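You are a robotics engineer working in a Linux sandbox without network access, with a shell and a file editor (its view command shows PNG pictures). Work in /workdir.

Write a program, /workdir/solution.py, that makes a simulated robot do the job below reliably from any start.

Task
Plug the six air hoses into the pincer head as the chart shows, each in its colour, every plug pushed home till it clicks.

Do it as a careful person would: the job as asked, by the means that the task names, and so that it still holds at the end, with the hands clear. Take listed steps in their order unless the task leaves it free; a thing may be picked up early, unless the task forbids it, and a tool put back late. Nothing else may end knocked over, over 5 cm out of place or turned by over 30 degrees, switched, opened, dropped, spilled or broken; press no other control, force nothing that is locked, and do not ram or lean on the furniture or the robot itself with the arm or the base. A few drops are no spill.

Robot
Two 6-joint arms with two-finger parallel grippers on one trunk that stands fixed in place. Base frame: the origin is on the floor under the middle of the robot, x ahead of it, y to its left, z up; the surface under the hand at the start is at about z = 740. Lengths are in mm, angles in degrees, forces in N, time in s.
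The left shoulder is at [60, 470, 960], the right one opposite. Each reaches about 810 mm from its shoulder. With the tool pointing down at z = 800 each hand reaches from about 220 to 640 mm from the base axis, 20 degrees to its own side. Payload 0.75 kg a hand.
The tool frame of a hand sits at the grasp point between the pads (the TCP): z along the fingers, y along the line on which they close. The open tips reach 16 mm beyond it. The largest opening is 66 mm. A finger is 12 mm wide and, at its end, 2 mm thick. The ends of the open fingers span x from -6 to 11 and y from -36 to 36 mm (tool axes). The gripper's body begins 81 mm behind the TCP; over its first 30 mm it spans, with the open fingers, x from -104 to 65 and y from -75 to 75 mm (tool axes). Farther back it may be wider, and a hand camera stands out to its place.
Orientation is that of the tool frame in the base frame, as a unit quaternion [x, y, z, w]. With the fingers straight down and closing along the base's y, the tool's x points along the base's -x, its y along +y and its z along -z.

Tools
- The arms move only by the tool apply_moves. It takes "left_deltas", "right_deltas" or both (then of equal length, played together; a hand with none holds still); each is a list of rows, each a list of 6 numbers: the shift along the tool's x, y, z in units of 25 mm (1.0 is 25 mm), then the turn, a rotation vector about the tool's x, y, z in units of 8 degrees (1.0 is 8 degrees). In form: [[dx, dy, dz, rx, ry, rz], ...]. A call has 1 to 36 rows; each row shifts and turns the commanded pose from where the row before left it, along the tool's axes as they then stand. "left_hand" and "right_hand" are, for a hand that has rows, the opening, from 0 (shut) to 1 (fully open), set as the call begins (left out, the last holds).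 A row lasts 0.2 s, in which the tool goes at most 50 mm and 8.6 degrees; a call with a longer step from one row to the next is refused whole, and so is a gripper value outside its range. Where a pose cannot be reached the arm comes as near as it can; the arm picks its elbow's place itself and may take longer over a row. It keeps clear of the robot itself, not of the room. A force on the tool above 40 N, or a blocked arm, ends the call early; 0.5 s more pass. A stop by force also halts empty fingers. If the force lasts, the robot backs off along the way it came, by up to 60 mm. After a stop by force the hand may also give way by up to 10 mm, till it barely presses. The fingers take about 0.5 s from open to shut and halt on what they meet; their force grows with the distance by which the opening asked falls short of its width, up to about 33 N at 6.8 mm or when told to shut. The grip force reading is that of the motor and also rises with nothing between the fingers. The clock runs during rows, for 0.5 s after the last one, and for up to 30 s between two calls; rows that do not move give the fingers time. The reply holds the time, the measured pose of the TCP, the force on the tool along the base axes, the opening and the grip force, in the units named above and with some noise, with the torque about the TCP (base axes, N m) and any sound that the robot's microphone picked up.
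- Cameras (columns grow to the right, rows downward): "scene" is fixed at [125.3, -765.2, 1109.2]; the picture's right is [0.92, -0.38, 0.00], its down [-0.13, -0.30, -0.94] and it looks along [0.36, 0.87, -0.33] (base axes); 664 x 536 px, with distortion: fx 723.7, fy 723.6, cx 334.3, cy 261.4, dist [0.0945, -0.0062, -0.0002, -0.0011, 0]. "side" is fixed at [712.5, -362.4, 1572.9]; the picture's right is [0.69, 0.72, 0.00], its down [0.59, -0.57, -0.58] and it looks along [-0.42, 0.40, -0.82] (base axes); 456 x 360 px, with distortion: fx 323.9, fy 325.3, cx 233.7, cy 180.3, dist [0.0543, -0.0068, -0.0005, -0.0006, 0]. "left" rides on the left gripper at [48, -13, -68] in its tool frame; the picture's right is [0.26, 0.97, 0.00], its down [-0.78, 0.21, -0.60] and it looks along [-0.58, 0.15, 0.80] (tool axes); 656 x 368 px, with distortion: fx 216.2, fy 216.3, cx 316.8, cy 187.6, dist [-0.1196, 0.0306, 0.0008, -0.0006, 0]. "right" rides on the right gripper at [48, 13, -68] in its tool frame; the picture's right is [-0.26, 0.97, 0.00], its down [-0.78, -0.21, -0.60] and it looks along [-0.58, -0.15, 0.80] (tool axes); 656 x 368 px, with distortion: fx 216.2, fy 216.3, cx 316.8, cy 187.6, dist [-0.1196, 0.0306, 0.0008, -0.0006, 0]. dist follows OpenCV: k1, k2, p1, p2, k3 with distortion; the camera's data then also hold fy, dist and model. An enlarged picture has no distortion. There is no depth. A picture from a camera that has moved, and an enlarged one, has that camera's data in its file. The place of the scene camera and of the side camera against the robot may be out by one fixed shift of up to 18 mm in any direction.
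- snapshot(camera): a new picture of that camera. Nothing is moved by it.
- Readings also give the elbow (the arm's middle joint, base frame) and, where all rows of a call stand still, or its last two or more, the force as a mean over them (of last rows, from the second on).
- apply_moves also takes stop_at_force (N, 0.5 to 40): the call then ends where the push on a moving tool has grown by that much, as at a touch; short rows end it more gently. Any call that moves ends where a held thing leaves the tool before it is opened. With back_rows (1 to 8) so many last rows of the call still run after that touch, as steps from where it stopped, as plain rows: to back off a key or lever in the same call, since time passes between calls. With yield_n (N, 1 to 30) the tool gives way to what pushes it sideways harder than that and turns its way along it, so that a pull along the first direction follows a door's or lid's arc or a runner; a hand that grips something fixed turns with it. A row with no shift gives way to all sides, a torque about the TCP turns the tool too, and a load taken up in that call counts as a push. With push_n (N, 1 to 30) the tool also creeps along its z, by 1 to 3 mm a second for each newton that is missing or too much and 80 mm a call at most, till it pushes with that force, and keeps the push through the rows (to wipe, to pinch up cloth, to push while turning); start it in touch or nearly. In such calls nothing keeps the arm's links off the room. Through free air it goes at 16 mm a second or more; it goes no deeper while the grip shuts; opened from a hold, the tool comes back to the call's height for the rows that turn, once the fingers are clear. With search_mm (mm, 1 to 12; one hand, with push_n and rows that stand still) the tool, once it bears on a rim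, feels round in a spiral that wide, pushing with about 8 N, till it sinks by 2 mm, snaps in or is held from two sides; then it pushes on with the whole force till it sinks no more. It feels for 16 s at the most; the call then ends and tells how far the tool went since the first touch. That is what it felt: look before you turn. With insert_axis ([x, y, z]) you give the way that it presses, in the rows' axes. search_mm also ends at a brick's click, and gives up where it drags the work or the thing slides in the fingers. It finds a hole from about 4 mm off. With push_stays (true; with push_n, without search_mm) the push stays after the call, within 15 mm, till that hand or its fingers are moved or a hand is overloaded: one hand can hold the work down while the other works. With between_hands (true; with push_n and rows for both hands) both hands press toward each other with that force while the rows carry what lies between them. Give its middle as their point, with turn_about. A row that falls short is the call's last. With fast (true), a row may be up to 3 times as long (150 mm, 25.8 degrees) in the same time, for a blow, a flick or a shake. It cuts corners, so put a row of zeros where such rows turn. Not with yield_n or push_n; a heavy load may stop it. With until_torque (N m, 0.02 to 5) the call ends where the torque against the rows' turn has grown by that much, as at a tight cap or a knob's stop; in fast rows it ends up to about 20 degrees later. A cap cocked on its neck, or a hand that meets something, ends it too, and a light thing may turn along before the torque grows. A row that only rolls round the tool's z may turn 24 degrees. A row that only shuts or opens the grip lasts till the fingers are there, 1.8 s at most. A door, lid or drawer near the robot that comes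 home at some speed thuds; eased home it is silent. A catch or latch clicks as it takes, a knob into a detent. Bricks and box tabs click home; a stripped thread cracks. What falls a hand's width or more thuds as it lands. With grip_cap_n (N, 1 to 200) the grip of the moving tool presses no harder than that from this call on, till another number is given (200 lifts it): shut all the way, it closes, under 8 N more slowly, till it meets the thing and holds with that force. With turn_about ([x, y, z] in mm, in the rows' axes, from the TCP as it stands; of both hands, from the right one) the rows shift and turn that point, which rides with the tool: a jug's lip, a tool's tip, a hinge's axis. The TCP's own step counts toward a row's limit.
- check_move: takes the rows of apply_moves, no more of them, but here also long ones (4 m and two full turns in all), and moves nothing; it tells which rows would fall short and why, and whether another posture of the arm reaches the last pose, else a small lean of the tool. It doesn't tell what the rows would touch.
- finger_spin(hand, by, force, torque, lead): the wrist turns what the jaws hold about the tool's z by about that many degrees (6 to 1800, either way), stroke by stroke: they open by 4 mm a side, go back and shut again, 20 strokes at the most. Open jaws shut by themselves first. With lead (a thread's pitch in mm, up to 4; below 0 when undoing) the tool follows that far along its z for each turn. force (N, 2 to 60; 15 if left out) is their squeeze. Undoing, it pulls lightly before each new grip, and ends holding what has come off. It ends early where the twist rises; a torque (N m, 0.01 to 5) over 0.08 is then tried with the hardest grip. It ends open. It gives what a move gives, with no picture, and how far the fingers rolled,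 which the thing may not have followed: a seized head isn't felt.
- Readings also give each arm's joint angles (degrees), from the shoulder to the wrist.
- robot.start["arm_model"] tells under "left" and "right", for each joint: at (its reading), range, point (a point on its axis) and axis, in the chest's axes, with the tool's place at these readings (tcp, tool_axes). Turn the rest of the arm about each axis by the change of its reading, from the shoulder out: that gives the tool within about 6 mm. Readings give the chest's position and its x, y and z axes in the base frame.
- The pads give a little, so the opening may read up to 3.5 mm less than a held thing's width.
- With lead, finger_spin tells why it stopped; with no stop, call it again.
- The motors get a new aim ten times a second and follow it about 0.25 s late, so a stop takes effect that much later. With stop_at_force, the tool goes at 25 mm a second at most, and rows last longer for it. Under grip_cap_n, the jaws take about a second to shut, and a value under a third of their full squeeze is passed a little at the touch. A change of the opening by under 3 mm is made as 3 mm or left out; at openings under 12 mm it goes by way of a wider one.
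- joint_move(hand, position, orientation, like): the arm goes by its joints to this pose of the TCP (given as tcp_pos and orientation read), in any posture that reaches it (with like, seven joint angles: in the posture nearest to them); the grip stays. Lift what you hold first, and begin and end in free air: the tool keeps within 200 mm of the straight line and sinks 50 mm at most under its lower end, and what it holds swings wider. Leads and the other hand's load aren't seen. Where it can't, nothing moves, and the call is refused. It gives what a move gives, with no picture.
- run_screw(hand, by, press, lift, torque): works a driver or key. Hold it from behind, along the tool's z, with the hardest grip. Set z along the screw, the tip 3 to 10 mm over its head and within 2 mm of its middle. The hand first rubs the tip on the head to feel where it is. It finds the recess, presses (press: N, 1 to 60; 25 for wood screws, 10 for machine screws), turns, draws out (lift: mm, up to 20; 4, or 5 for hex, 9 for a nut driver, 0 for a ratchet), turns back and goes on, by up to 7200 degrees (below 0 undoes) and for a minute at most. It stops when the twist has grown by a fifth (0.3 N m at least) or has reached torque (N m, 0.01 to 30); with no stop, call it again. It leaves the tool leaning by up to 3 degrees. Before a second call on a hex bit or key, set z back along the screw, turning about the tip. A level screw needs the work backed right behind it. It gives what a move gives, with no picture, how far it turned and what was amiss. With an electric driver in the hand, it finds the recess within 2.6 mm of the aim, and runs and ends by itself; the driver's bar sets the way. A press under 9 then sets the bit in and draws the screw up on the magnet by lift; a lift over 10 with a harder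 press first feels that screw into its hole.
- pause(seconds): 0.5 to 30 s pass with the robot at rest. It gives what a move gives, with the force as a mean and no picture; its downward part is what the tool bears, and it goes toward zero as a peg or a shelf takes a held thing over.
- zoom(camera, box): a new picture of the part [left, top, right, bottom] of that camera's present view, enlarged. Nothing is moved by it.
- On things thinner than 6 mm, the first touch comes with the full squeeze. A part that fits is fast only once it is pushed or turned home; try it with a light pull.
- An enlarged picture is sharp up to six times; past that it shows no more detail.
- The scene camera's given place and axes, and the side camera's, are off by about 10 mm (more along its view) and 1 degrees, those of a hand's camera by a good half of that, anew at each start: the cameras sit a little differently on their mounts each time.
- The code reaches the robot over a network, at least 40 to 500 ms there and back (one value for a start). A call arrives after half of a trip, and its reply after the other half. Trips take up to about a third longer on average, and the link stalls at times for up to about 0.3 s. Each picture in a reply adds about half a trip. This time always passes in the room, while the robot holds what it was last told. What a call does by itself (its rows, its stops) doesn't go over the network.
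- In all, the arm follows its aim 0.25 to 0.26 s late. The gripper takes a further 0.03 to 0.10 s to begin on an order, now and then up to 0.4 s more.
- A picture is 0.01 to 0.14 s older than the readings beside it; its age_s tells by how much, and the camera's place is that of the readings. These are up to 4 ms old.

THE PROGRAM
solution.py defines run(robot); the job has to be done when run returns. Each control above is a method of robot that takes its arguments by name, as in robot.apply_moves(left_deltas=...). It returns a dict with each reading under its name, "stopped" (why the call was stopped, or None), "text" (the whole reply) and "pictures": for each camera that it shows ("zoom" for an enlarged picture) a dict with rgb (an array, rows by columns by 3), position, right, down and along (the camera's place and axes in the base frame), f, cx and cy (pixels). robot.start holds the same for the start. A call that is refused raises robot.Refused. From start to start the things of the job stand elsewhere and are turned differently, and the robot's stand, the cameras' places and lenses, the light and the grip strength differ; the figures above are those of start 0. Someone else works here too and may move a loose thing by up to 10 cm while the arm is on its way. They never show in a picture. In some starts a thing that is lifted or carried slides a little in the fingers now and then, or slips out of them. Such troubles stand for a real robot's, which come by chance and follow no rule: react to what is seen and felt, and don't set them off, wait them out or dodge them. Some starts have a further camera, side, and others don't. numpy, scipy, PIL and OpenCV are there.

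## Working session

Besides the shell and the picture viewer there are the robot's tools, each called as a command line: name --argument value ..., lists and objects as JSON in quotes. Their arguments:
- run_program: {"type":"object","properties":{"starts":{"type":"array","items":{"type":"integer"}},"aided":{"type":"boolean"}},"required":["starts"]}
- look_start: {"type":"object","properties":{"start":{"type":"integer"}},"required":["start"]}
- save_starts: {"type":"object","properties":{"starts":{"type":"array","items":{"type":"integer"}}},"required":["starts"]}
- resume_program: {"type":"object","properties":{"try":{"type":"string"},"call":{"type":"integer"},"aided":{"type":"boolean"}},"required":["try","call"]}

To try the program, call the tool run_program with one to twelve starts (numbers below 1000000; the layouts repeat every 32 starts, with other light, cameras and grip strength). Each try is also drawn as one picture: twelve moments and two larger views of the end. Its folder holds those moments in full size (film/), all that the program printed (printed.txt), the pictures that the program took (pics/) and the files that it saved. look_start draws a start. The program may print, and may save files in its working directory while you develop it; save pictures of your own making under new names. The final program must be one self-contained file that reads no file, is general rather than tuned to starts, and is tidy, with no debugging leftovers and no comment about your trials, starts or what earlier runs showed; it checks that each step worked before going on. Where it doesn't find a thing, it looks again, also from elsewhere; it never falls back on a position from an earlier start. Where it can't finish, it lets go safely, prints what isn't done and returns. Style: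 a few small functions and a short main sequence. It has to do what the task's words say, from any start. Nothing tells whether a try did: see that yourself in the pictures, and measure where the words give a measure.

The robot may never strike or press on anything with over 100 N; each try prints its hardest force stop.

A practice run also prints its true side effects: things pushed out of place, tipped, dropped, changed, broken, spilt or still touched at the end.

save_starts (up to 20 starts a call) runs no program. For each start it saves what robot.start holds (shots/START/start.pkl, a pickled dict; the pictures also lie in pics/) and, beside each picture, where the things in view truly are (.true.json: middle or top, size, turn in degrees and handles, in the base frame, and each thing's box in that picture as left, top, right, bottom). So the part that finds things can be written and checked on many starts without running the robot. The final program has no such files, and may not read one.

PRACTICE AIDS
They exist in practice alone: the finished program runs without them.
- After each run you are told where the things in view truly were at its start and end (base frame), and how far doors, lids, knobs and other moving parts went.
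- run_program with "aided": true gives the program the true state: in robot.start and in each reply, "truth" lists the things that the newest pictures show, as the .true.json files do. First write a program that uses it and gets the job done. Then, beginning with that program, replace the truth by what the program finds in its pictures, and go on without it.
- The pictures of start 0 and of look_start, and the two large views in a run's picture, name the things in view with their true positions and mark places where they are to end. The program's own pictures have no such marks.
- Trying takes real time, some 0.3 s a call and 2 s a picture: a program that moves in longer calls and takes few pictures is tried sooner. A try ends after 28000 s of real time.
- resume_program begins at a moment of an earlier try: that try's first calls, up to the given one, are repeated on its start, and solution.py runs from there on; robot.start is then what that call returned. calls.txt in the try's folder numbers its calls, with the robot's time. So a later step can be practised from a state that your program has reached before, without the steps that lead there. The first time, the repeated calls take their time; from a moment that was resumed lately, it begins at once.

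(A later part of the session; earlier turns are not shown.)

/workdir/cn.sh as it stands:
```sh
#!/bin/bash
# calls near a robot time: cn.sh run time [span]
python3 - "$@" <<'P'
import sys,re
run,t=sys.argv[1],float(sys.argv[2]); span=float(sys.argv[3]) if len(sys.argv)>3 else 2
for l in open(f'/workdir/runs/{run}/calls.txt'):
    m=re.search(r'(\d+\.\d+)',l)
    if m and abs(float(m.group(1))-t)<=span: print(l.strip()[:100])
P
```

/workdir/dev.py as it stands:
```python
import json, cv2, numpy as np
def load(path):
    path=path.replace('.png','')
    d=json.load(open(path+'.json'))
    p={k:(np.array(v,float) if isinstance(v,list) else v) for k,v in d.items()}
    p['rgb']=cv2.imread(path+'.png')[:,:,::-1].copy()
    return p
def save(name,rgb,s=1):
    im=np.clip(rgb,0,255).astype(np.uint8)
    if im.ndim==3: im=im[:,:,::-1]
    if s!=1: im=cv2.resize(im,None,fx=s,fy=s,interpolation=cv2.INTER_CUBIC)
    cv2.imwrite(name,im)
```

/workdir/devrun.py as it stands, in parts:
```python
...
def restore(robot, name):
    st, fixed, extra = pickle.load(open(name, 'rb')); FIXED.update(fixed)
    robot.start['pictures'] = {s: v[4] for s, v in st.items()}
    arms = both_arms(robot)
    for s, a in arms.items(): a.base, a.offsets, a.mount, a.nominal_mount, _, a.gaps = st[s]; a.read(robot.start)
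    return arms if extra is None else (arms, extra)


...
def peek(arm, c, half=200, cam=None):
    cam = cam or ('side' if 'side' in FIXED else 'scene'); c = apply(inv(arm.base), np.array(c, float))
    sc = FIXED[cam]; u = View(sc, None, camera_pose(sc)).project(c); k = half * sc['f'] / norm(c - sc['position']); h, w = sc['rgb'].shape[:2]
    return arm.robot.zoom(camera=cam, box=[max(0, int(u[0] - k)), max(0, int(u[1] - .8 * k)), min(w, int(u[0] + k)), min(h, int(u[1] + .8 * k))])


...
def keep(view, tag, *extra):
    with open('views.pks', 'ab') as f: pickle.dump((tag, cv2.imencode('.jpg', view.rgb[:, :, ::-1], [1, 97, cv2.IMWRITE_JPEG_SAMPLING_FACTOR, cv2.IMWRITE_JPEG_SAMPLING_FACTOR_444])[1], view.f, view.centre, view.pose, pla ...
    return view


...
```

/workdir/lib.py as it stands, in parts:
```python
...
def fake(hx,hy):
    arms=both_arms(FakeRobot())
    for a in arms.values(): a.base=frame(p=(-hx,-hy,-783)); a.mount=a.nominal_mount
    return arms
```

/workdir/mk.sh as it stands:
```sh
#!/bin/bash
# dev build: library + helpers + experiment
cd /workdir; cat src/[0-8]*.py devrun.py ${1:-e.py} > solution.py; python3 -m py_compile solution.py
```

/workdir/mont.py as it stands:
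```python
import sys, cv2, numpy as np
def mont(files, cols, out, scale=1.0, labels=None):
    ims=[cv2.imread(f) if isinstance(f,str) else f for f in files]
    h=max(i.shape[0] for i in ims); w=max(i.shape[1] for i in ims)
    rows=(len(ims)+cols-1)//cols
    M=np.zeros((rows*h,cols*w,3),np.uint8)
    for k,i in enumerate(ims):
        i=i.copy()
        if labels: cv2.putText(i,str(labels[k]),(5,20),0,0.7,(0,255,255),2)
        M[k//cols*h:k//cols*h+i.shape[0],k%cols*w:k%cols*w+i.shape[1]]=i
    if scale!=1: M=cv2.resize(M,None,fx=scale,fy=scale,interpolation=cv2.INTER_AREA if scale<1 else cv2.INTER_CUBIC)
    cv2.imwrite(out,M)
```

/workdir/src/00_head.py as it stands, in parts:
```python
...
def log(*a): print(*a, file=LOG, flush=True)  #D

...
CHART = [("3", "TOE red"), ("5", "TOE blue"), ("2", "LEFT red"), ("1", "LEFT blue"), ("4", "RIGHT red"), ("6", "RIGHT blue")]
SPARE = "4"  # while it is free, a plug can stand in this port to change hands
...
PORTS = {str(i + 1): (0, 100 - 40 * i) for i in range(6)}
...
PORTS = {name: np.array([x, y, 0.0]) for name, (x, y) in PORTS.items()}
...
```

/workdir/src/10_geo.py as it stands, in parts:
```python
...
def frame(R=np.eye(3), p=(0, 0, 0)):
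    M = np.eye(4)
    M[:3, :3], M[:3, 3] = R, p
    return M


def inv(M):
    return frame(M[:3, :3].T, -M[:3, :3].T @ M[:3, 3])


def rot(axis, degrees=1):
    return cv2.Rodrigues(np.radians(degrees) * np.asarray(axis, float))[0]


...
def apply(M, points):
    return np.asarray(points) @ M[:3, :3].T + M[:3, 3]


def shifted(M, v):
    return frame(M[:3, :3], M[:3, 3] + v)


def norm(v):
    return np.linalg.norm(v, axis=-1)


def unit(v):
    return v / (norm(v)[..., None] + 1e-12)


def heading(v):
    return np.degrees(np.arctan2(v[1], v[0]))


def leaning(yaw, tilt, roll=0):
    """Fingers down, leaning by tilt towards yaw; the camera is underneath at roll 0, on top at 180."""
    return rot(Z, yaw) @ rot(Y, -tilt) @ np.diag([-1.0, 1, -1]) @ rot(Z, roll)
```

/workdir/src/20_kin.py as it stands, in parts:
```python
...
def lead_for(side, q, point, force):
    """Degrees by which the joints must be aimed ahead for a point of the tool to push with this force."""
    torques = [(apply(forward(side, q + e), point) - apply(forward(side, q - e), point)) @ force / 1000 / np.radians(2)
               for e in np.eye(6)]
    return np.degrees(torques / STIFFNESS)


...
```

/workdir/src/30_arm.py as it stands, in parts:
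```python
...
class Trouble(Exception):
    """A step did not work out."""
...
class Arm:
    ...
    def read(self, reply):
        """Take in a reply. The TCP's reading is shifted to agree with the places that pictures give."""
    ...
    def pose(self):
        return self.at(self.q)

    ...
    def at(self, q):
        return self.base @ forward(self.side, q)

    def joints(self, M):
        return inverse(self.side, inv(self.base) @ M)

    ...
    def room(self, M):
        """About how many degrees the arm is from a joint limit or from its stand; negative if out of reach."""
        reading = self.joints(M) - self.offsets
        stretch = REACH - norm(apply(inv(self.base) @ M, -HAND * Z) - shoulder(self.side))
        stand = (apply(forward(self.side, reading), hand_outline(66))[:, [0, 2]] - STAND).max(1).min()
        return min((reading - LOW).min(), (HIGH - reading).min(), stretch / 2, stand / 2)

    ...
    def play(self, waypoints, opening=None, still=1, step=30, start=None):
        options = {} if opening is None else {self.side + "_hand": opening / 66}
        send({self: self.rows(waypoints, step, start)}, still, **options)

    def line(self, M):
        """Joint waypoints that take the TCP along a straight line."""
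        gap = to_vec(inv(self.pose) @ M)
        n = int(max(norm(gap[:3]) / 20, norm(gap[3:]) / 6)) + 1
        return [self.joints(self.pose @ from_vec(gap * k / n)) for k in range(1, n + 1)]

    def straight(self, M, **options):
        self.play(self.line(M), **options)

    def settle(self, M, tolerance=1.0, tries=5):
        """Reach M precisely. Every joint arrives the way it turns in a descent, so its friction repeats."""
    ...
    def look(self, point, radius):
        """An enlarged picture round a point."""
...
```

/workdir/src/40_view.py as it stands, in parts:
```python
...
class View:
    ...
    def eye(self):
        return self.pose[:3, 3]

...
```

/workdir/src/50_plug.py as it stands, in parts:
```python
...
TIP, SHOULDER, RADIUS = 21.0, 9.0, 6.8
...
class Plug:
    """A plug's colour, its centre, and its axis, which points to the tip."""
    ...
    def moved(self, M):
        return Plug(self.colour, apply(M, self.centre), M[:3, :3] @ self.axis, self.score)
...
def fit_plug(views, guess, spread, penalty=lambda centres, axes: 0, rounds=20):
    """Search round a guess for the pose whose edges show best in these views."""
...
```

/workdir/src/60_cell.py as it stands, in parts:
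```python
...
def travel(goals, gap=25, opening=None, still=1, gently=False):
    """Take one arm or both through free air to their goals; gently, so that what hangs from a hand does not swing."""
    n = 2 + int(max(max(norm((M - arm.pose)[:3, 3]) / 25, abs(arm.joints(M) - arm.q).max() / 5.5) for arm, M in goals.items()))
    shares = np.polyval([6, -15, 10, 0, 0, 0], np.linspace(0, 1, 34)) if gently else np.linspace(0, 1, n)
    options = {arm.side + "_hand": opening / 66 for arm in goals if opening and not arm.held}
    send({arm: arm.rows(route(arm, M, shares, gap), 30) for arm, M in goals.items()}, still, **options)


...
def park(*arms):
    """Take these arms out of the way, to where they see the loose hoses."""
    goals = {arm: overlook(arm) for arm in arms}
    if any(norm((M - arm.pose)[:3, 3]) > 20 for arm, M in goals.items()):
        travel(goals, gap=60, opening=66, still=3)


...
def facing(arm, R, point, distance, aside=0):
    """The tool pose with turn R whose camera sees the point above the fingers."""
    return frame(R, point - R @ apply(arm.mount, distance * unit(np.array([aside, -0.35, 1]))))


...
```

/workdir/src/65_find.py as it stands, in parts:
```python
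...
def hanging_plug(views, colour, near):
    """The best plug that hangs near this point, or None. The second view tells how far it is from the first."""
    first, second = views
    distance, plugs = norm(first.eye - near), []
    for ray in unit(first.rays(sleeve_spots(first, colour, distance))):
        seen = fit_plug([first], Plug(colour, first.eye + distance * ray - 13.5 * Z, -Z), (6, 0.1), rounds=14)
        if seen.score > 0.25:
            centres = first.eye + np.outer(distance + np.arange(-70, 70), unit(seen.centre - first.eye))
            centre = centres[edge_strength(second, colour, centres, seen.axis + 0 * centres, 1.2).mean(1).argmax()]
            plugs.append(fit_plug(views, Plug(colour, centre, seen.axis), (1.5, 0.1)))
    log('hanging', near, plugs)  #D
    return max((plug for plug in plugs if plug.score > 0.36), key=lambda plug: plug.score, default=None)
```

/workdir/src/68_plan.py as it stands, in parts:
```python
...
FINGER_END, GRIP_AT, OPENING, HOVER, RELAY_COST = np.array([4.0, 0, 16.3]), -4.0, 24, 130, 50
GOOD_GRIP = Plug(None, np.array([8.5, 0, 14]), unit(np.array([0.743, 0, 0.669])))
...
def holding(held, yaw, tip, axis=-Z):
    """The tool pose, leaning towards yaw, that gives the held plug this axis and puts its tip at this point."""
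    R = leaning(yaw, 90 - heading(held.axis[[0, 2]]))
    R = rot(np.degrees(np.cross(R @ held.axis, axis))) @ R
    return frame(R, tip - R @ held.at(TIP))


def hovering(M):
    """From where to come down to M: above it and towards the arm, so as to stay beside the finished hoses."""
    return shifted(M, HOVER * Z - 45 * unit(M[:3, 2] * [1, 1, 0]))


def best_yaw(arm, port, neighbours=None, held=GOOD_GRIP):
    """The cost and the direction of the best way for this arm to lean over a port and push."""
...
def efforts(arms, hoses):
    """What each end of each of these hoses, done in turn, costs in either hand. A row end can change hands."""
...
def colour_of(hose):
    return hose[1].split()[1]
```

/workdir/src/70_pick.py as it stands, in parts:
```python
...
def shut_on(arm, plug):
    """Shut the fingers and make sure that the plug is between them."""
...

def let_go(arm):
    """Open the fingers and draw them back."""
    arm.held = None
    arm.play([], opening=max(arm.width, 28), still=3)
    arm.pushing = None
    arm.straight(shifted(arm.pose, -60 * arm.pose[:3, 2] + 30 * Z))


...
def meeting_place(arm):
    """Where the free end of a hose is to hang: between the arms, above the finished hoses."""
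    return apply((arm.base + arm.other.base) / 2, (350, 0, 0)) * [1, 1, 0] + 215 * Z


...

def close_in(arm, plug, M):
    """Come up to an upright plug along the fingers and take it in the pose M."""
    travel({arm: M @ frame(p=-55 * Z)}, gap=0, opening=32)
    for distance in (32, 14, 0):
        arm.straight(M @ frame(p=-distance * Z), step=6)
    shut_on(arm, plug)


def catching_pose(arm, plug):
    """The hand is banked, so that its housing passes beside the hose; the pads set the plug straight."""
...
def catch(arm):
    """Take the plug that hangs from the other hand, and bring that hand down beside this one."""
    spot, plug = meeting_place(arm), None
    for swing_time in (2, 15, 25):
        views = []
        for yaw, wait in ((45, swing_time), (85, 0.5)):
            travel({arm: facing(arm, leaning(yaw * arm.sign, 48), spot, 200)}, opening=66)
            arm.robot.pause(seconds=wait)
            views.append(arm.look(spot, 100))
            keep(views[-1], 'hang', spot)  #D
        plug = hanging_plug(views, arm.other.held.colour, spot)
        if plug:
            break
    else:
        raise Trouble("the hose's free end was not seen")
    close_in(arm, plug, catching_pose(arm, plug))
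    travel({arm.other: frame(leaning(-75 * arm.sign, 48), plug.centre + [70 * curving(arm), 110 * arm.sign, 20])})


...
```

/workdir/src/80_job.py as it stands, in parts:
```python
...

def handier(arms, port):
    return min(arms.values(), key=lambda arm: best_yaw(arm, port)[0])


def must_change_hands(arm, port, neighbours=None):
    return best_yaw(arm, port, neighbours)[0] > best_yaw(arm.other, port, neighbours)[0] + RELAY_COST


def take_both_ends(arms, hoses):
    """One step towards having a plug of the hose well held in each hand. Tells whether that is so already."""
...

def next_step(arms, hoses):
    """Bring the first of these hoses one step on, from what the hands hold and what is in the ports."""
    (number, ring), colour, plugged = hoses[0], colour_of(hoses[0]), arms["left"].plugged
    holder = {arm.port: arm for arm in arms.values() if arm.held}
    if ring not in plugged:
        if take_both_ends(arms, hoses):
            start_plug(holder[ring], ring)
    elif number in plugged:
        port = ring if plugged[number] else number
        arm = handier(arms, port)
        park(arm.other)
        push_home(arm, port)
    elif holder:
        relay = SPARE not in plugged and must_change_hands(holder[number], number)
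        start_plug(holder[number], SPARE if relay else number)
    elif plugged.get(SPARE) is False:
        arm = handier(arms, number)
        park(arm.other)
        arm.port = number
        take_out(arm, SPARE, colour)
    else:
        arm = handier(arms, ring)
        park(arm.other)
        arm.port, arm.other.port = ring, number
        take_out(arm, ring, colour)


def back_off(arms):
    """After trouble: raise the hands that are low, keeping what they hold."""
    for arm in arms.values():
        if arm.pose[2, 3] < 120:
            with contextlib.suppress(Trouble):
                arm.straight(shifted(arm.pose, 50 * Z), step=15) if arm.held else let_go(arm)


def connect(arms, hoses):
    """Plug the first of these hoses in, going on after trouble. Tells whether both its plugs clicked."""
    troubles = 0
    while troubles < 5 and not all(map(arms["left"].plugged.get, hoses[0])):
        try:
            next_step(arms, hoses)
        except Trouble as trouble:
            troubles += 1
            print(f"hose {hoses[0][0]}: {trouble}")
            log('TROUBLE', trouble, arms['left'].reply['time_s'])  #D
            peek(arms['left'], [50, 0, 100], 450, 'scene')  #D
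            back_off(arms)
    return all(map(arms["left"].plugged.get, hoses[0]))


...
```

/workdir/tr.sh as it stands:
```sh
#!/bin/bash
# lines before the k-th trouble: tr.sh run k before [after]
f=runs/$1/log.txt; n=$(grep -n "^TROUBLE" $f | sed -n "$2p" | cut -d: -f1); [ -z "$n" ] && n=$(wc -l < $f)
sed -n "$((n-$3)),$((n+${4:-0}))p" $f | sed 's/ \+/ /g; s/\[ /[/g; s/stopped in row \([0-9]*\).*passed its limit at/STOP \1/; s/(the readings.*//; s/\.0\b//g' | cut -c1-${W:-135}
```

View /workdir/v/a.png

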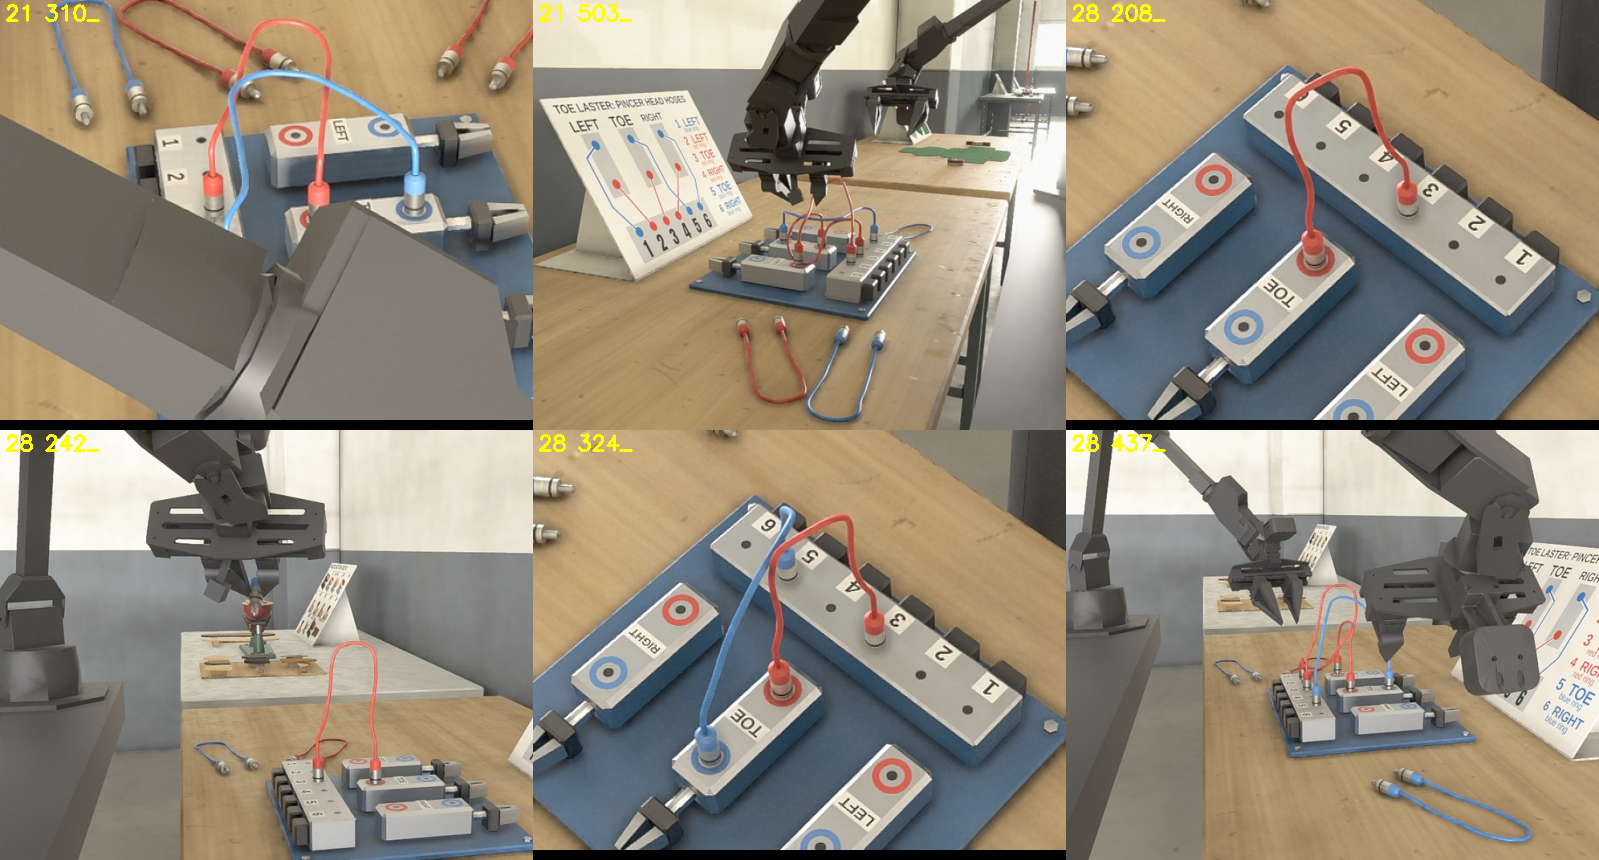

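```bash
cd /workdir && cat > lag.py <<'E'
import sys,re,glob,numpy as np
allv=[]
for d in sorted(sum((glob.glob('runs/'+p+'*') for p in sys.argv[1:]),[])):
    L=open(d+'/log.txt').read().split('\n'); out=[]
    for i,l in enumerate(L):
        if l.startswith('PORT'): port=re.match(r'PORT (.*) (left|right) (\S+)',l).groups()
        j=i+2 if l.startswith('started') else i-1 if l.startswith('HOME') else None
        if j is None or ' e [' not in L[j]: continue
        e,F=[np.array([float(x) for x in re.search(k+r' \[(.*?)\]',L[j]).group(1).split()]) for k in ' e, F'.split(',')]
        allv.append(np.linalg.norm(e))
        if allv[-1]>17: out.append('%s%s%s:%.0f/F%.0f'%(l[0],''.join(w[0] for w in port[0].split()),port[1][0],allv[-1],np.linalg.norm(F)))
    print(d[5:],' '.join(out))
print(np.histogram(allv,[0,8,10,12,14,16,18,20,25,30,100])[0])
E
python3 lag.py 039; cat lib.py | head -40; cat > t_reach.py <<'E'
from lib import *
class R: start=None
import pickle
st,_,_=pickle.load(open('runs/039_start2/st.pkl','rb'))
arms=fake(338,-100)
for s,a in arms.items(): a.base,a.offsets=st[s][0],st[s][1]
arms['left'].plugged.update({p:True for p in ['3','5','2','1','TOE red','TOE blue','LEFT red','LEFT blue','RIGHT blue']})
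a=arms['left']
for held in (GOOD_GRIP,Plug(None,np.array([6.6,0,16.4]),unit(np.array([7.4,0,6.8])))):
    print(best_yaw(a,'6',held=held),best_yaw(a.other,'6',held=held),best_yaw(a,'4',held=held),best_yaw(a.other,'4',held=held))
    for yaw in range(10,-90,-10):
        M=holding(held,yaw,PORTS['6']-13*Z); print(yaw,np.array([a.room(M),a.room(hovering(M)),a.room(shifted(M,-70*Z))+3]),end=';')
    print()
E
python3 t_reach.py
```

```text
039_start0 
039_start1 
039_start13 sTrr:33/F14 H3l:19/F7 HTrr:19/F6 sTbl:17/F10 H5r:20/F8 HTbl:22/F9 sLrl:27/F11 s2r:17/F10 s1r:18/F10 sRrr:29/F13
039_start14 H3l:21/F7 HTrr:45/F39
039_start15 sTrr:32/F18 H3l:22/F7
039_start18 sTrl:36/F15 HTrr:20/F8 sTbl:17/F9 s1r:18/F10 sRrr:32/F14 H4r:18/F8
039_start2 H3l:23/F7 sTbl:18/F11 H2l:19/F7 HLrl:18/F8 H1l:20/F7 HLbl:21/F9
039_start21 sTbr:28/F12
039_start26 H3l:21/F7 HTrr:19/F8 sTbl:40/F15 H5r:18/F7 HTbl:19/F9 HLrl:19/F8 HLbl:19/F10 H4r:19/F7 HRrr:20/F6 HRbr:22/F8
039_start3 sLbl:33/F12
039_start31 sTrr:19/F10 HTrl:17/F5 H5r:20/F8
039_start9 H3l:29/F9 HTrr:24/F8 sTbr:18/F9 s5l:19/F11 HTbr:40/F17 s2r:18/F10 H2l:19/F7 HLrl:19/F9 H1l:19/F7 HLbl:23/F11 s4l:17/F11 HRbr:24/F8 s4l:18/F10 H4r:20/F7 HRrr:18/F8
[16 20 26 25 34 26 19 14  4  8]
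import glob,os
exec(''.join(open(f).read() for f in sorted(glob.glob('/workdir/src/[0-8]*.py'))).replace("open('log.txt', 'a')","open('/dev/null','w')")+open('/workdir/devrun.py').read())
from dev import load,save


class FakeRobot:
    def __init__(s,n=0): s.start=pickle.load(open(f'/workdir/shots/{n}/start.pkl','rb'))
def fake(hx,hy):
    arms=both_arms(FakeRobot())
    for a in arms.values(): a.base=frame(p=(-hx,-hy,-783)); a.mount=a.nominal_mount
    return arms
(inf, None) (np.float64(9.81420571567172), 110) (np.float64(73.20231493288627), -20) (np.float64(61.3986143306681), 90)
10 [-56.  -60.8 -55.8];0 [-42.7 -43.7 -42.6];-10 [-29.9 -27.  -29.9];-20 [-17.9 -11.3 -18. ];-30 [-7.4  2.7 -9.6];-40 [-1.  14.4 -8.3];-50 [ 3.8 22.3 -2.4];-60 [ 6.  14.9  0. ];-70 [ 6.5 13.1  0.5];-80 [ 5.3 17.7 -0.8];
(inf, None) (np.float64(9.209870848499522), 110) (np.float64(66.39895054925104), -20) (np.float64(61.93214530805098), 90)
10 [-56.  -60.9 -55.7];0 [-42.6 -43.8 -42.4];-10 [-29.6 -27.  -29.5];-20 [-17.5 -11.1 -17.5];-30 [-6.8  3.  -9.5];-40 [-0.3 14.8 -7.2];-50 [ 4.4 22.7 -1.6];-60 [ 6.6 15.5  0.7];-70 [ 7.1 13.7  1.2];-80 [ 5.9 18.2 -0.1];
```

```bash
cd /workdir && cp -r src old/src_039 && grep -A3 "^PORT TOE red right 90" runs/039_start15/log.txt | head -0; grep -B1 "^contact" runs/039_start{15,21,3,13,18}/log.txt | grep -o "w [0-9.]*" | sort | uniq -c | sort -k3 -n | tr '\n' ';' | sed 's/ \+/ /g'; echo; grep -h "^hanging" runs/039*/log.txt | grep -o "^hanging \[[^]]*\] \[[^,]*" | python3 -c "
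import sys,re,numpy as np
rows=[]
for l in sys.stdin:
    m=re.findall(r'\[([-\d\. ]+)\]',l); p=re.search(r'p(-?\d+)s([-\d.]+)',l)
    if len(m)<2: continue
    a,b=[np.array(x.split(),float) for x in m[:2]]; rows.append([*(b-a),float(p.group(1)),float(p.group(2))])
r=np.array(rows); r=r[r[:,4]>0.36]; np.set_printoptions(suppress=True,precision=2); print(len(r)); print(np.percentile(r,[0,5,50,95,100],axis=0))"; W=120 ./tr.sh 039_start13 2 5 14 | sed 's/ q \[.*\] w/ w/;s/ e \[[^]]*\]//'
```

```text
 25 w 0.0; 5 w 2.0; 4 w 2.2; 5 w 2.3; 3 w 2.4; 4 w 2.5; 2 w 2.6; 3 w 2.7; 3 w 2.9;
42
[[ -8.7  -26.5   -9.2  -88.     0.4 ]
 [ -5.29 -23.87  -4.68 -88.     0.4 ]
 [ 15.95  -7.15   2.95 -86.     0.58]
 [ 18.88  17.85   7.36 -74.4    0.64]
 [ 21.6   25.2   10.   -69.     0.66]]
 l 415.1 p [-91.2 257.9 -28.7] F [-2.7 6. 10.5] w 24.4 stops so far: 1, the hard
 l 416.9 p [-92.5 256. -28.9] F [-3.6 3.9 7.5] w 12.2 stops so far: 1, the har
shut [7.4 -0. 16.8] [7.4 -0. 6.7]
 l 419 p [-91.1 255.2 27.4] F [2.2 -0.7 -4.4] w 12.2 stops so far: 1, the hard
 l 422.9 p [-92.7 258.5 147.1] F [1.9 -0.2 0.4] w 0 stopped in row 14 (left ha
TROUBLE stopped in row 14 (left hand): the held thing left the tool; the commanded pose is now the measured one 422.9
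 l 426.8 p [46. 358.2 148.5] F [-5.3 -0.6 0. ] w 65.8 stops so far: 1, the hard
 r 426.8 p [48.5 -361.5 150.7] F [-5.3 -0.4 0.2] w 65.8 stops so far: 1, the ha
plugs [blue[158.7 -244.7 -36.2]h102p0s0.64, blue[115.7 -254.6 -36.2]h102p0s0.59, blue[58.2 -233.4 -36.2]h73p1s0.58, blue
 [[20.5 20.5 1000. 1000. 76.6 86.4 1000. 199.7]
 [64. 64. 1000. 1000. 120.1 129.9 1000. 243.2]
 [76.2 76.2 1000. 1000. 112.4 122.1 1000. 255.4]]
route right 10 lift 3 0 3
 r 433.6 p [165.4 -264.8 -0.4] F [-8.3 -1.3 2.1] w 24.1 stops so far: 1, the hard
near right blue[158.7 -244.7 -36.2]h102p0s0.64 (42, 0)
near blue[158.5 -245.4 -36.2]h103p0s0.59
 r 435.9 p [162.9 -262.7 -13.1] F [-4.5 -1.1 2.3] w 24.1 stops so far: 1, the harde
 r 437.6 p [161.6 -262.2 -28.8] F [-7.9 -2.6 6. ] w 23.8 stops so far: 1, the harde
 r 439.4 p [162.1 -261.4 -29. ] F [-7.5 -1.9 4.7] w 12.2 stops so far: 1, the hard
shut [7.1 0. 16.4] [7.4 0. 6.7]
```

```bash
cd /workdir && cat > src/75_insert.py <<'E'


# ---------------------------------------------------------------- plugging in

FINGER_CORNER = np.array([9, 0, 16.3])
PUSHES = [(8, 0), (14, 0), (19, 0), (23, 0), (25, 2), (26, 4), (28, 2), (30, 0), (32, 0)]
PULLS = [(-6, 0), (-10, 2), (-14, 4), (-18, 4), (-22, 4), (-26, 4), (-30, 4)]


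def watching(arm, point, yaw):
    """A pose from which this arm sees, past its own plug, a point that the other one leans over at this yaw."""
    R = leaning(arm.sign * max(65, 120 - abs(yaw)), 48)
    poses = (facing(arm, R, point, distance, -0.33 * arm.sign) for distance in (200, 230, 260))
    return max(poses, key=lambda M: min(arm.room(M), 3))


def measure(arm):
    """Find with both cameras how the plug sits in the fingers."""
    plug, tool = arm.plug, arm.pose
    views = [eye.look(plug.centre, 46) for eye in (arm, arm.other)]
    between_pads = lambda centres, axes: (apply(inv(tool), centres)[:, 1] / 8) ** 2 + (axes @ tool[:3, 1] / 0.3) ** 2
    fits = [fit_plug(views, plug, spread, between_pads) for spread in ((1, 0.03), (2.5, 0.1), (4, 0.2))]
    arm.held = max(fits, key=lambda fit: fit.score).moved(inv(tool))
    log('held', arm.held.centre, 'tip', arm.held.at(TIP), 'ang %.1f %.1f' % (heading(arm.held.axis[[0, 2]]), np.degrees(arm.held.axis[1])), [round(float(f.score), 2) for f in fits])  #D
    for v in views: keep(v, 'held', arm.plug)  #D


def press(arm, point, steps, limit):
    """Push a point of the tool straight down (or pull it up), step by step, till the TCP passes this height or
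    the plug clicks. A step is a force and a side force that goes round once, which frees a plug that jams."""
    M, aim, side = arm.pose, arm.q, np.zeros(3)
    for force, wiggle in [*steps, (0, 0)]:
        off = arm.pose[:3, 3] - M[:3, 3]
        if arm.plugged.get(arm.pushing) or (arm.pose[2, 3] - limit) * force < 0 or abs(arm.force[2]) > 35:
            force = wiggle = 0
        if not wiggle:
            side = np.clip(side - 0.6 * off * [1, 1, 0], -5, 5) * (force != 0)
        q = arm.joints(shifted(M, (off[2] - np.sign(force)) * Z))
        sides = [side] + [side + wiggle * rot(Z, a) @ X for a in range(0, 361, 30) if wiggle] + [side]
        start, aims = aim, [q + lead_for(arm.side, q, point, each - force * Z) for each in sides]
        arm.play([*np.linspace(start, aims[0], 3)[1:], *aims[1:]], start=start)
        log('     press', force, 'sunk %.1f' % (M[2, 3] - arm.pose[2, 3]), side, wiggle)  #D
        aim = aims[-1]
        if force == 0:
            return


def lean_over(arm, port, held=GOOD_GRIP):
    cost, yaw = best_yaw(arm, port, held=held)
    log('PORT', port, arm.side, yaw, round(min(cost, 999)), arm.reply['time_s'])  #D
    if yaw is None:
        raise Trouble(f"port {port} is out of reach")
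    return yaw


def standing(arm, port, colour=None):
    """The plug that is in this port."""
    return Plug(colour, PORTS[port] + (TIP - (12 if arm.plugged.get(port) else 7.5)) * Z, -Z)


def feel_for_port(arm, M):
    """Set the plug's tip down at M, and else round about it, till it sinks in. Tells whether it did."""
    for radius, count in ((0, 1), (2.2, 6), (4.2, 10)):
        for angle in np.arange(count) * 360 / count:
            aim = shifted(M, radius * rot(Z, angle) @ X)
            arm.settle(shifted(aim, 3 * Z), 0.8)
            if not radius: keep(arm.look(PORTS[arm.pushing] + 15 * Z, 60), 'above', arm.plug, PORTS[arm.pushing]); log('above', arm.plug.at(TIP) - PORTS[arm.pushing])  #D
            arm.straight(shifted(aim, -3 * Z), step=2)
            press(arm, arm.held.at(TIP), [(4, 0)], M[2, 3] - 6.5)
            if arm.plug.at(TIP)[2] < -2:
                press(arm, arm.held.at(TIP), [(8, 0), (12, 0), (12, 2)], M[2, 3] - 6.5)
                return arm.plug.at(TIP)[2] < -5
            log('PECK', radius, angle, arm.plug.at(TIP) - PORTS[arm.pushing])  #D
    return False


def start_plug(arm, port):
    """Bring the held plug over a port, push it in as far as it goes easily, let go, and see that it stays."""
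    hole, colour, yaw, arm.pushing = PORTS[port], arm.held.colour, lean_over(arm, port, arm.held), port
    M, ahead = hovering(holding(arm.held, yaw, hole)), rot(Z, yaw) @ X
    travel({arm: M, arm.other: watching(arm.other, apply(M, arm.held.centre), yaw)}, still=3)
    measure(arm)
    if arm.other.held:  # draw the hose away from this hand's housing
        travel({arm.other: shifted(arm.other.pose, 110 * ahead - 20 * Z)})
    M = holding(arm.held, yaw, hole)
    arm.play(arm.line(shifted(M, 40 * Z - 45 * ahead)), step=15, still=0)
    arm.straight(shifted(M, 16 * Z), step=10)
    if not feel_for_port(arm, M):
        raise Trouble(f"the plug did not enter port {port}")
    log('started', arm.plug.at(TIP) - hole)  #D
    arm.plugged.setdefault(port, False)
    let_go(arm)
    plug = standing(arm, port, colour)
    view = arm.look(plug.centre, 46)
    fit = fit_plug([view], plug, (1, 0.02), rounds=10)
    log('stands', fit.centre - plug.centre, '%.2f' % fit.score); keep(view, 'stands', fit)  #D
    if fit.score < 0.2:
        del arm.plugged[port]
        raise Trouble(f"the plug did not stay in port {port}")


def take_out(arm, port, colour):
    """Take the plug that is in a port and pull it out."""
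    plug = standing(arm, port, colour)
    M = holding(GOOD_GRIP, lean_over(arm, port), plug.at(TIP))
    close_in(arm, M, 14)
    arm.settle(M, 1.2, 3)
    del arm.plugged[port]
    shut_on(arm, plug)
    press(arm, arm.held.at(TIP), PULLS, M[2, 3] + 7)
    arm.straight(shifted(M, 50 * Z), step=8)


def sweep(arm, port):
    """Circle the held plug's tip outwards from a port, to shove away a hose that lies there."""
    M = holding(arm.held, lean_over(arm, port), PORTS[port] + 1.5 * Z)
    arm.settle(M)
    arm.play([arm.joints(shifted(M, min(a / 20, 14) * rot(Z, a) @ X)) for a in range(0, 700, 20)])
    arm.straight(shifted(arm.pose, 50 * Z), step=8)


def push_home(arm, port, colour):
    """Shut the fingers round the hose behind a started plug and push on the plug's back till it clicks."""
    R = leaning(lean_over(arm, port), 48)
    M = frame(R, standing(arm, port).at(-TIP - 4) + unit(R[:, 2] * [1, 1, 0]) - R @ FINGER_CORNER)
    travel({arm: M @ frame(p=-55 * Z)}, gap=0, opening=22)
    arm.straight(shifted(M, 8 * Z), step=12)
    arm.settle(M, 1.2, 3)
    arm.play([], opening=0, still=4)
    if arm.width < 0.8:
        del arm.plugged[port]
        raise Trouble(f"the plug has come out of port {port}")
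    arm.straight(shifted(M, -7 * Z), step=2)
    log('contact', arm.pose[:3, 3] - M[:3, 3])  #D
    arm.pushing = port
    press(arm, FINGER_CORNER, PUSHES, M[2, 3] - 13)
    let_go(arm)
    if not arm.plugged[port]:
        take_out(arm, port, colour)
        sweep(arm, port)
        raise Trouble(f"the plug in port {port} did not click")
    log('HOME', port)  #D
E
python3 - <<'E'
def sub(path, a, b):
    s=open(path).read(); assert s.count(a)==1, (path,a,s.count(a)); open(path,'w').write(s.replace(a,b))
sub('src/70_pick.py','''def close_in(arm, plug, M):
    """Come up to an upright plug along the fingers and take it in the pose M."""
    travel({arm: M @ frame(p=-55 * Z)}, gap=0, opening=32)
    for distance in (32, 14, 0):
        arm.straight(M @ frame(p=-distance * Z), step=6)
    shut_on(arm, plug)
''','''def close_in(arm, M, *distances):
    """Come up to the pose M along the open fingers, halting at these distances from it."""
    travel({arm: M @ frame(p=-55 * Z)}, gap=0, opening=32)
    for distance in distances:
        arm.straight(M @ frame(p=-distance * Z), step=6)
''')
sub('src/70_pick.py','''    close_in(arm, plug, catching_pose(arm, plug))
''','''    close_in(arm, catching_pose(arm, plug), 32, 14, 0)
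    shut_on(arm, plug)
''')
sub('src/70_pick.py','''    spot, plug = meeting_place(arm), None
    for swing_time in (2, 15, 25):
        views = []
''','''    for height, swing_time in ((0, 2), (65, 2), (0, 20), (120, 2), (-60, 2)):
        spot, views = meeting_place(arm) + height * Z, []
''')
sub('src/65_find.py','''        seen = fit_plug([first], Plug(colour, first.eye + distance * ray - 13.5 * Z, -Z), (6, 0.1), rounds=14)
''','''        axes = [rot(ray, angle) @ -Z for angle in (0, -35, 35)]
        guesses = [Plug(colour, first.eye + distance * ray + 13.5 * axis, axis) for axis in axes]
        seen = max((fit_plug([first], guess, (6, 0.1), rounds=14) for guess in guesses), key=lambda plug: plug.score)
''')
s=open('src/80_job.py').read()
a=s.index('def next_step('); b=s.index('def connect(')
s=s[:a]+'''def next_step(arms, hoses):
    """Bring the first of these hoses one step on, from what the hands hold and what is in the ports."""
    (number, ring), colour, plugged = hoses[0], colour_of(hoses[0]), arms["left"].plugged
    holders = {arm.port: arm for arm in arms.values() if arm.held}
    filled = [port for port in (SPARE, number, ring) if plugged.get(port) is False or port in plugged.keys() & {number, ring}]
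    if number in plugged and ring in plugged:
        port = ring if plugged[number] else number
        push_home(fetch(arms, port), port, colour)
    elif not filled:
        if take_both_ends(arms, hoses):
            start_plug(holders[ring], ring)
    elif holders:
        (arm,), port = holders.values(), number if ring in plugged else ring
        start_plug(arm, SPARE if port == number and SPARE not in plugged and must_change_hands(arm, port) else port)
    else:
        cost = efforts(arms, hoses[:1])
        arm = min(arms.values(), key=lambda arm: cost[arm, number] + cost[arm.other, ring])
        arm.port, arm.other.port = number, ring
        take_out(fetch(arms, number if ring in plugged and filled[0] == SPARE else filled[0]), filled[0], colour)


def fetch(arms, port):
    """The arm that is handier at this port; the other one is taken out of its way."""
    arm = min(arms.values(), key=lambda arm: best_yaw(arm, port)[0])
    park(arm.other)
    return arm


def back_off(arms):
    """After trouble: raise the hands that are low, keeping what they hold."""
    for arm in arms.values():
        if arm.pose[2, 3] < 120:
            with contextlib.suppress(Trouble):
                arm.straight(shifted(arm.pose, 50 * Z), step=15) if arm.held else let_go(arm)


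'''+s[b:]
a=s.index('def handier('); b=s.index('def must_change_hands(')
s=s[:a]+s[b:]
open('src/80_job.py','w').write(s)
sub('src/80_job.py','''def must_change_hands(arm, port, neighbours=None):
    return best_yaw(arm, port, neighbours)[0] > best_yaw(arm.other, port, neighbours)[0] + RELAY_COST
''','''def must_change_hands(arm, port, neighbours=None):
    return best_yaw(arm, port, neighbours, arm.held or GOOD_GRIP)[0] > best_yaw(arm.other, port, neighbours)[0] + RELAY_COST
''')
E
./cn.sh 039_start14 412 3; ./cn.sh 039_start1 969 3;  grep -n "^HOME 3" -A4 runs/039_start15/log.txt | cut -c1-60;
```

```text
159 409.6 s apply_moves
160 411.9 s apply_moves
161 413.8 s apply_moves
162 414.9 s apply_moves
359 966.6 s apply_moves
360 969.1 s apply_moves
361 969.5 s zoom
362 971.6 s apply_moves
149:HOME 3
150-   l 412.7 p [ 49.4 360.6 154.5] e [-0.6  0.6  4.5] F [ 
151-PORT TOE red right 90 6 412.7
152-   r 420.8 p [ 68.5 -51.7  88.6] e [ 1.5 -5.7 -4.3] F [-
153-   r 422.8 p [67.1 -6.3 64.3] e [ 0.1 -1.2  0.2] F [-3.7
```

```bash
cd /workdir && python3 - <<'E'
def sub(path, a, b):
    s=open(path).read(); assert s.count(a)==1, (path,a,s.count(a)); open(path,'w').write(s.replace(a,b))
sub('src/80_job.py','''if plugged.get(port) is False or port in plugged.keys() & {number, ring}]''','''if port in plugged and (port in hoses[0] or not plugged[port])]''')
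E
cat > e_hook.py <<'E'

def run(robot):
    arms = restore(robot, f'/workdir/runs/039_start14/st.pkl')
    arm = arms['right']
    def pics():
        peek(arm, [50, -40, 90], 170, 'scene'); robot.snapshot(camera='right')
    pics()
    M = frame(leaning(80, 48), [66, -5, 50]); ahead = rot(Z, 80) @ X
    arm.straight(shifted(M, 40 * Z - 20 * ahead)); pics()
    for k in (1, 2, 3, 4):
        arm.straight(frame(leaning(80, 48 + min(k, 3) * 9), M[:3, 3] + (40 + 40 * k) * Z + min(k, 3) * 20 * ahead))
        pics()
E
./mk.sh e_hook.py
```

```text
(no output)
```

resume_program --try "039_start14" --call 161 --aided true

```text
start 14: the program ran to its end; ended at 424 s after 17 calls; force stops 0; side effects: none; picture: runs/041_start14/film.png
truly, at the start (base frame, mm): blue air hose middle [353.0, 342.0, 743.0]; blue hose plug middle [313.0, 248.0, 747.0], turned -10.0 degrees; blue hose plug middle [356.0, 240.0, 747.0], turned -10.0 degrees; red air hose middle [441.0, 288.0, 743.0]; red hose plug middle [421.0, 189.0, 747.0], turned 2.0 degrees; red hose plug middle [465.0, 190.0, 747.0], turned -179.0 degrees; red air hose middle [566.0, 345.0, 743.0]; red hose plug middle [547.0, 246.0, 747.0], turned 2.0 degrees; red hose plug middle [590.0, 248.0, 747.0], turned -179.0 degrees; red air hose middle [345.0, -243.0, 743.0]; red hose plug middle [270.0, -178.0, 747.0], turned -145.0 degrees; red hose plug middle [304.0, -149.0, 747.0], turned -148.0 degrees; blue air hose middle [418.0, -299.0, 746.0]; blue hose plug middle [409.0, -200.0, 747.0], turned -169.0 degrees; blue hose plug middle [445.0, -210.0, 747.0], turned 171.0 degrees; blue air hose middle [531.0, -357.0, 743.0]
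truly, at the end (base frame, mm): blue air hose middle [353.0, 342.0, 743.0]; blue hose plug middle [313.0, 248.0, 747.0], turned -10.0 degrees; blue hose plug middle [356.0, 240.0, 747.0], turned -10.0 degrees; red air hose middle [440.0, 288.0, 743.0]; red hose plug middle [421.0, 189.0, 747.0], turned 1.0 degrees; red hose plug middle [464.0, 190.0, 747.0], turned -177.0 degrees; red air hose middle [419.0, -55.0, 846.0]; red hose plug middle [455.0, -1.0, 791.0], turned 99.0 degrees; red hose plug middle [388.0, 19.0, 791.0], turned 81.0 degrees; red air hose middle [345.0, -243.0, 743.0]; red hose plug middle [270.0, -178.0, 747.0], turned -145.0 degrees; red hose plug middle [304.0, -149.0, 747.0], turned -148.0 degrees; blue air hose middle [418.0, -299.0, 746.0]; blue hose plug middle [409.0, -200.0, 747.0], turned -169.0 degrees; blue hose plug middle [445.0, -210.0, 747.0], turned 171.0 degrees; blue air hose middle [531.0, -357.0, 743.0]
```

```bash
cd /workdir && d=$(ls -d runs/* | tail -1); cat $d/log.txt | sed 's/ \+/ /g' | cut -c1-130; cat > seq.py <<'E'
import sys,glob,cv2
from mont import mont
d=sorted(glob.glob('runs/*'))[-1] if sys.argv[1]=='-' else 'runs/'+sys.argv[1]
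f=[x for x in sorted(glob.glob(d+'/pics/*.png'),key=lambda x:int(x.split('/')[-1].split('_')[0])) if '/000_' not in x]
f=eval('f['+(sys.argv[3] if len(sys.argv)>3 else ':')+']'); cols=int(sys.argv[2]); W=1600//cols
ims=[cv2.convertScaleAbs((cv2.resize(cv2.imread(x),(W,int(W*.7)),interpolation=cv2.INTER_AREA)/255.)**0.75*255) for x in f]
mont(ims,cols,'v/a.png',1,[x.split('/')[-1][:4] for x in f])
E
python3 seq.py - 4
```

```text
 r 415.6 p [ 51.1 -21.3 103.6] e [-11.5 3.4 13.6] F [-3.1 12.7 -8.7] q [ 40 33 89 63 34 -87] w 27.6 
 r 417.4 p [105.2 -19.1 133.4] e [ 35.7 -33.8 3.4] F [-4. -4.3 1.8] q [ 37 36 83 71 33 -92] w 27.6 
 r 419.6 p [ 72.3 35.5 169.3] e [-0.7 1.1 -0.7] F [-5.3 -4.7 1.6] q [ 42 36 80 85 35 -102] w 27.6 
 r 421.4 p [ 78. 53. 210.9] e [ 1.6 -1.1 0.9] F [-5. -5.1 1. ] q [ 42 37 78 97 37 -110] w 27.6 
 r 423.2 p [ 78.3 54.4 234.7] e [ 1.9 0.3 -15.3] F [-0.3 -1.3 -3.3] q [ 42 35 75 90 37 -101] w 27.6 
```

View /workdir/v/a.png

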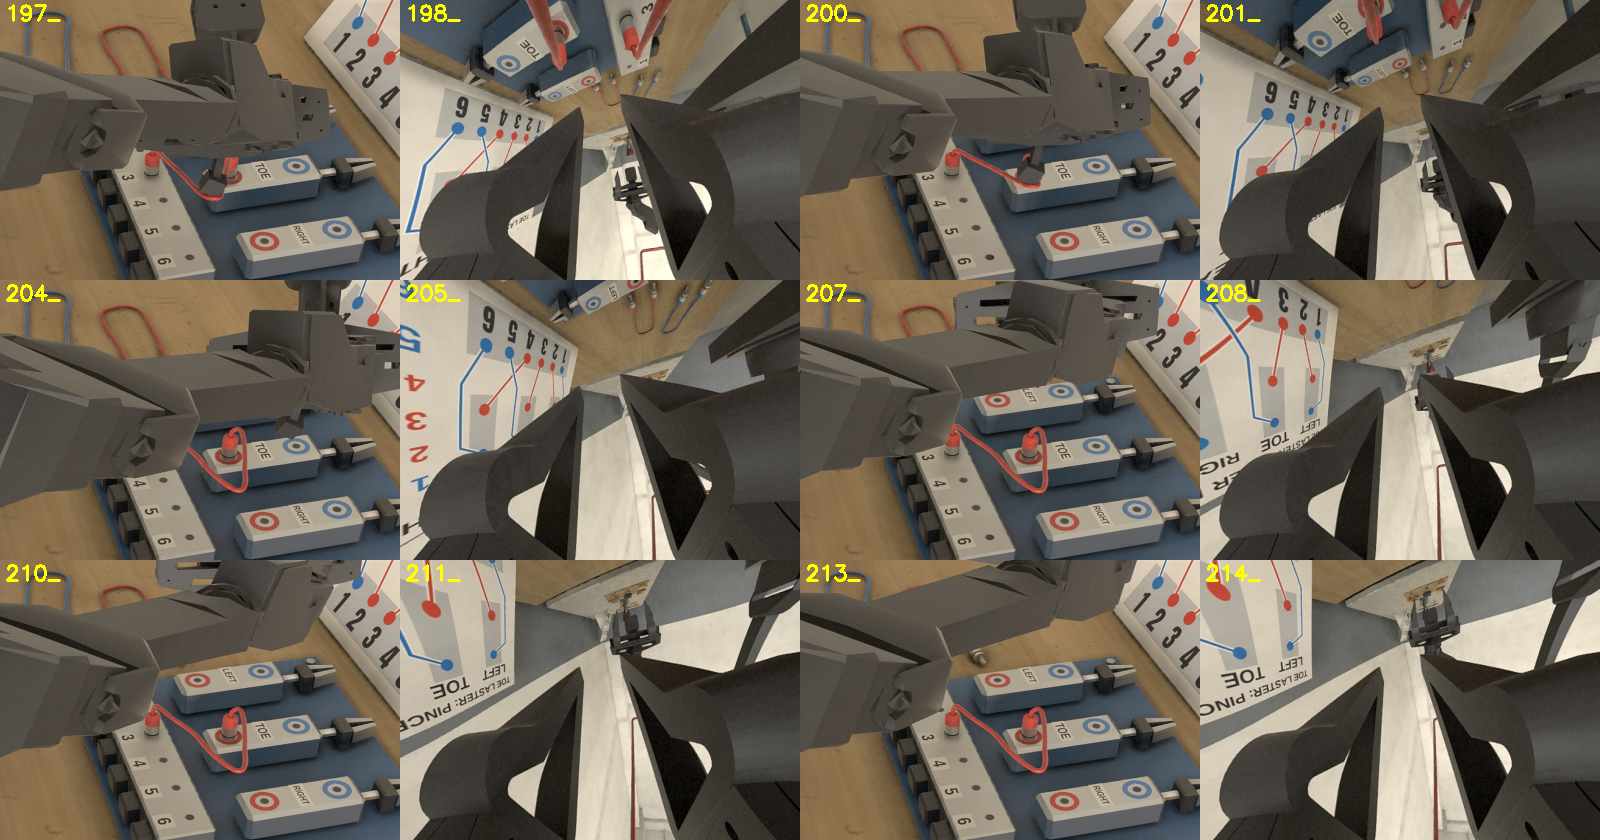

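```bash
cd /workdir && python3 - <<'E'
def sub(path, a, b):
    s=open(path).read(); assert s.count(a)==1, (path,a,s.count(a)); open(path,'w').write(s.replace(a,b))
sub('src/70_pick.py','''def let_go(arm):
    """Open the fingers and draw them back."""
    arm.held = None
    arm.play([], opening=max(arm.width, 28), still=3)
    arm.pushing = None
    arm.straight(shifted(arm.pose, -60 * arm.pose[:3, 2] + 30 * Z))
''','''def draw_away(arm, M):
    """Go to M. If something holds the hand back, ease off again. Tells whether it got there."""
    arm.straight(M)
    if norm(arm.force) < 15:
        return True
    log('SNAG')  #D
    arm.play([arm.q], start=arm.joints(M))
    return False


def get_free(arm):
    """Slip a hose off the hand by rising: forwards with the fingers tipping up, or else another way."""
    M = arm.pose
    ahead = unit(M[:3, 2] * [1, 1, 0])
    across = np.cross(ahead, Z)
    for shift, tipping in ((70 * ahead, 20), (-70 * ahead, -15), (60 * across, 0), (-60 * across, 0)):
        with contextlib.suppress(Trouble):
            arm.straight(shifted(M, shift / 3))
            if draw_away(arm, frame(rot(across, tipping) @ M[:3, :3], M[:3, 3] + shift + 90 * Z)):
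                return


def let_go(arm):
    """Open the fingers and draw them back."""
    arm.held = None
    arm.play([], opening=max(arm.width, 28), still=3)
    arm.pushing = None
    if not draw_away(arm, shifted(arm.pose, -60 * arm.pose[:3, 2] + 30 * Z)):
        get_free(arm)
''')
s=open('src/80_job.py').read()
a=s.index('def back_off('); b=s.index('def connect(')
s=s[:a]+'''def back_off(arms):
    """After trouble: raise the hands that are low, keeping the plugs that are not in a port."""
    stopped = arms["left"].reply["stopped"]
    for arm in arms.values():
        x, y, z = arm.pose[:3, 3]
        with contextlib.suppress(Trouble):
            if z < 70 and arm.held and arm.pushing not in arm.plugged:
                arm.straight(shifted(arm.pose, 50 * Z), step=15)
            elif z < 70:
                let_go(arm)
            elif stopped and z < 190 and x < 170 and abs(y) < 200:
                get_free(arm)


'''+s[b:]
open('src/80_job.py','w').write(s)
E
cat > e_res.py <<'E'

def run(robot):
    arms = restore(robot, '/workdir/runs/039_start1/st.pkl')
    arm = arms['left']
    arm.plugged.update({p: True for p in ('3', '5', '2', 'TOE red', 'TOE blue')}); arm.plugged['LEFT red'] = False
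    let_go(arm)
    keep(arm.look(PORTS['LEFT red'], 50), 'port')
    take_out(arm, 'LEFT red', 'red')
    keep(arm.look(PORTS['LEFT red'], 50), 'port')
    sweep(arm, 'LEFT red')
    keep(arm.look(PORTS['LEFT red'], 50), 'port')
    print(connect(arms, CHART[2:]))
    keep(arm.look(PORTS['LEFT red'], 50), 'port')
    take_out(arm, 'LEFT red', 'red')
    keep(arm.look(PORTS['LEFT red'], 50), 'port')
E
./mk.sh e_res.py
```

```text
(no output)
```

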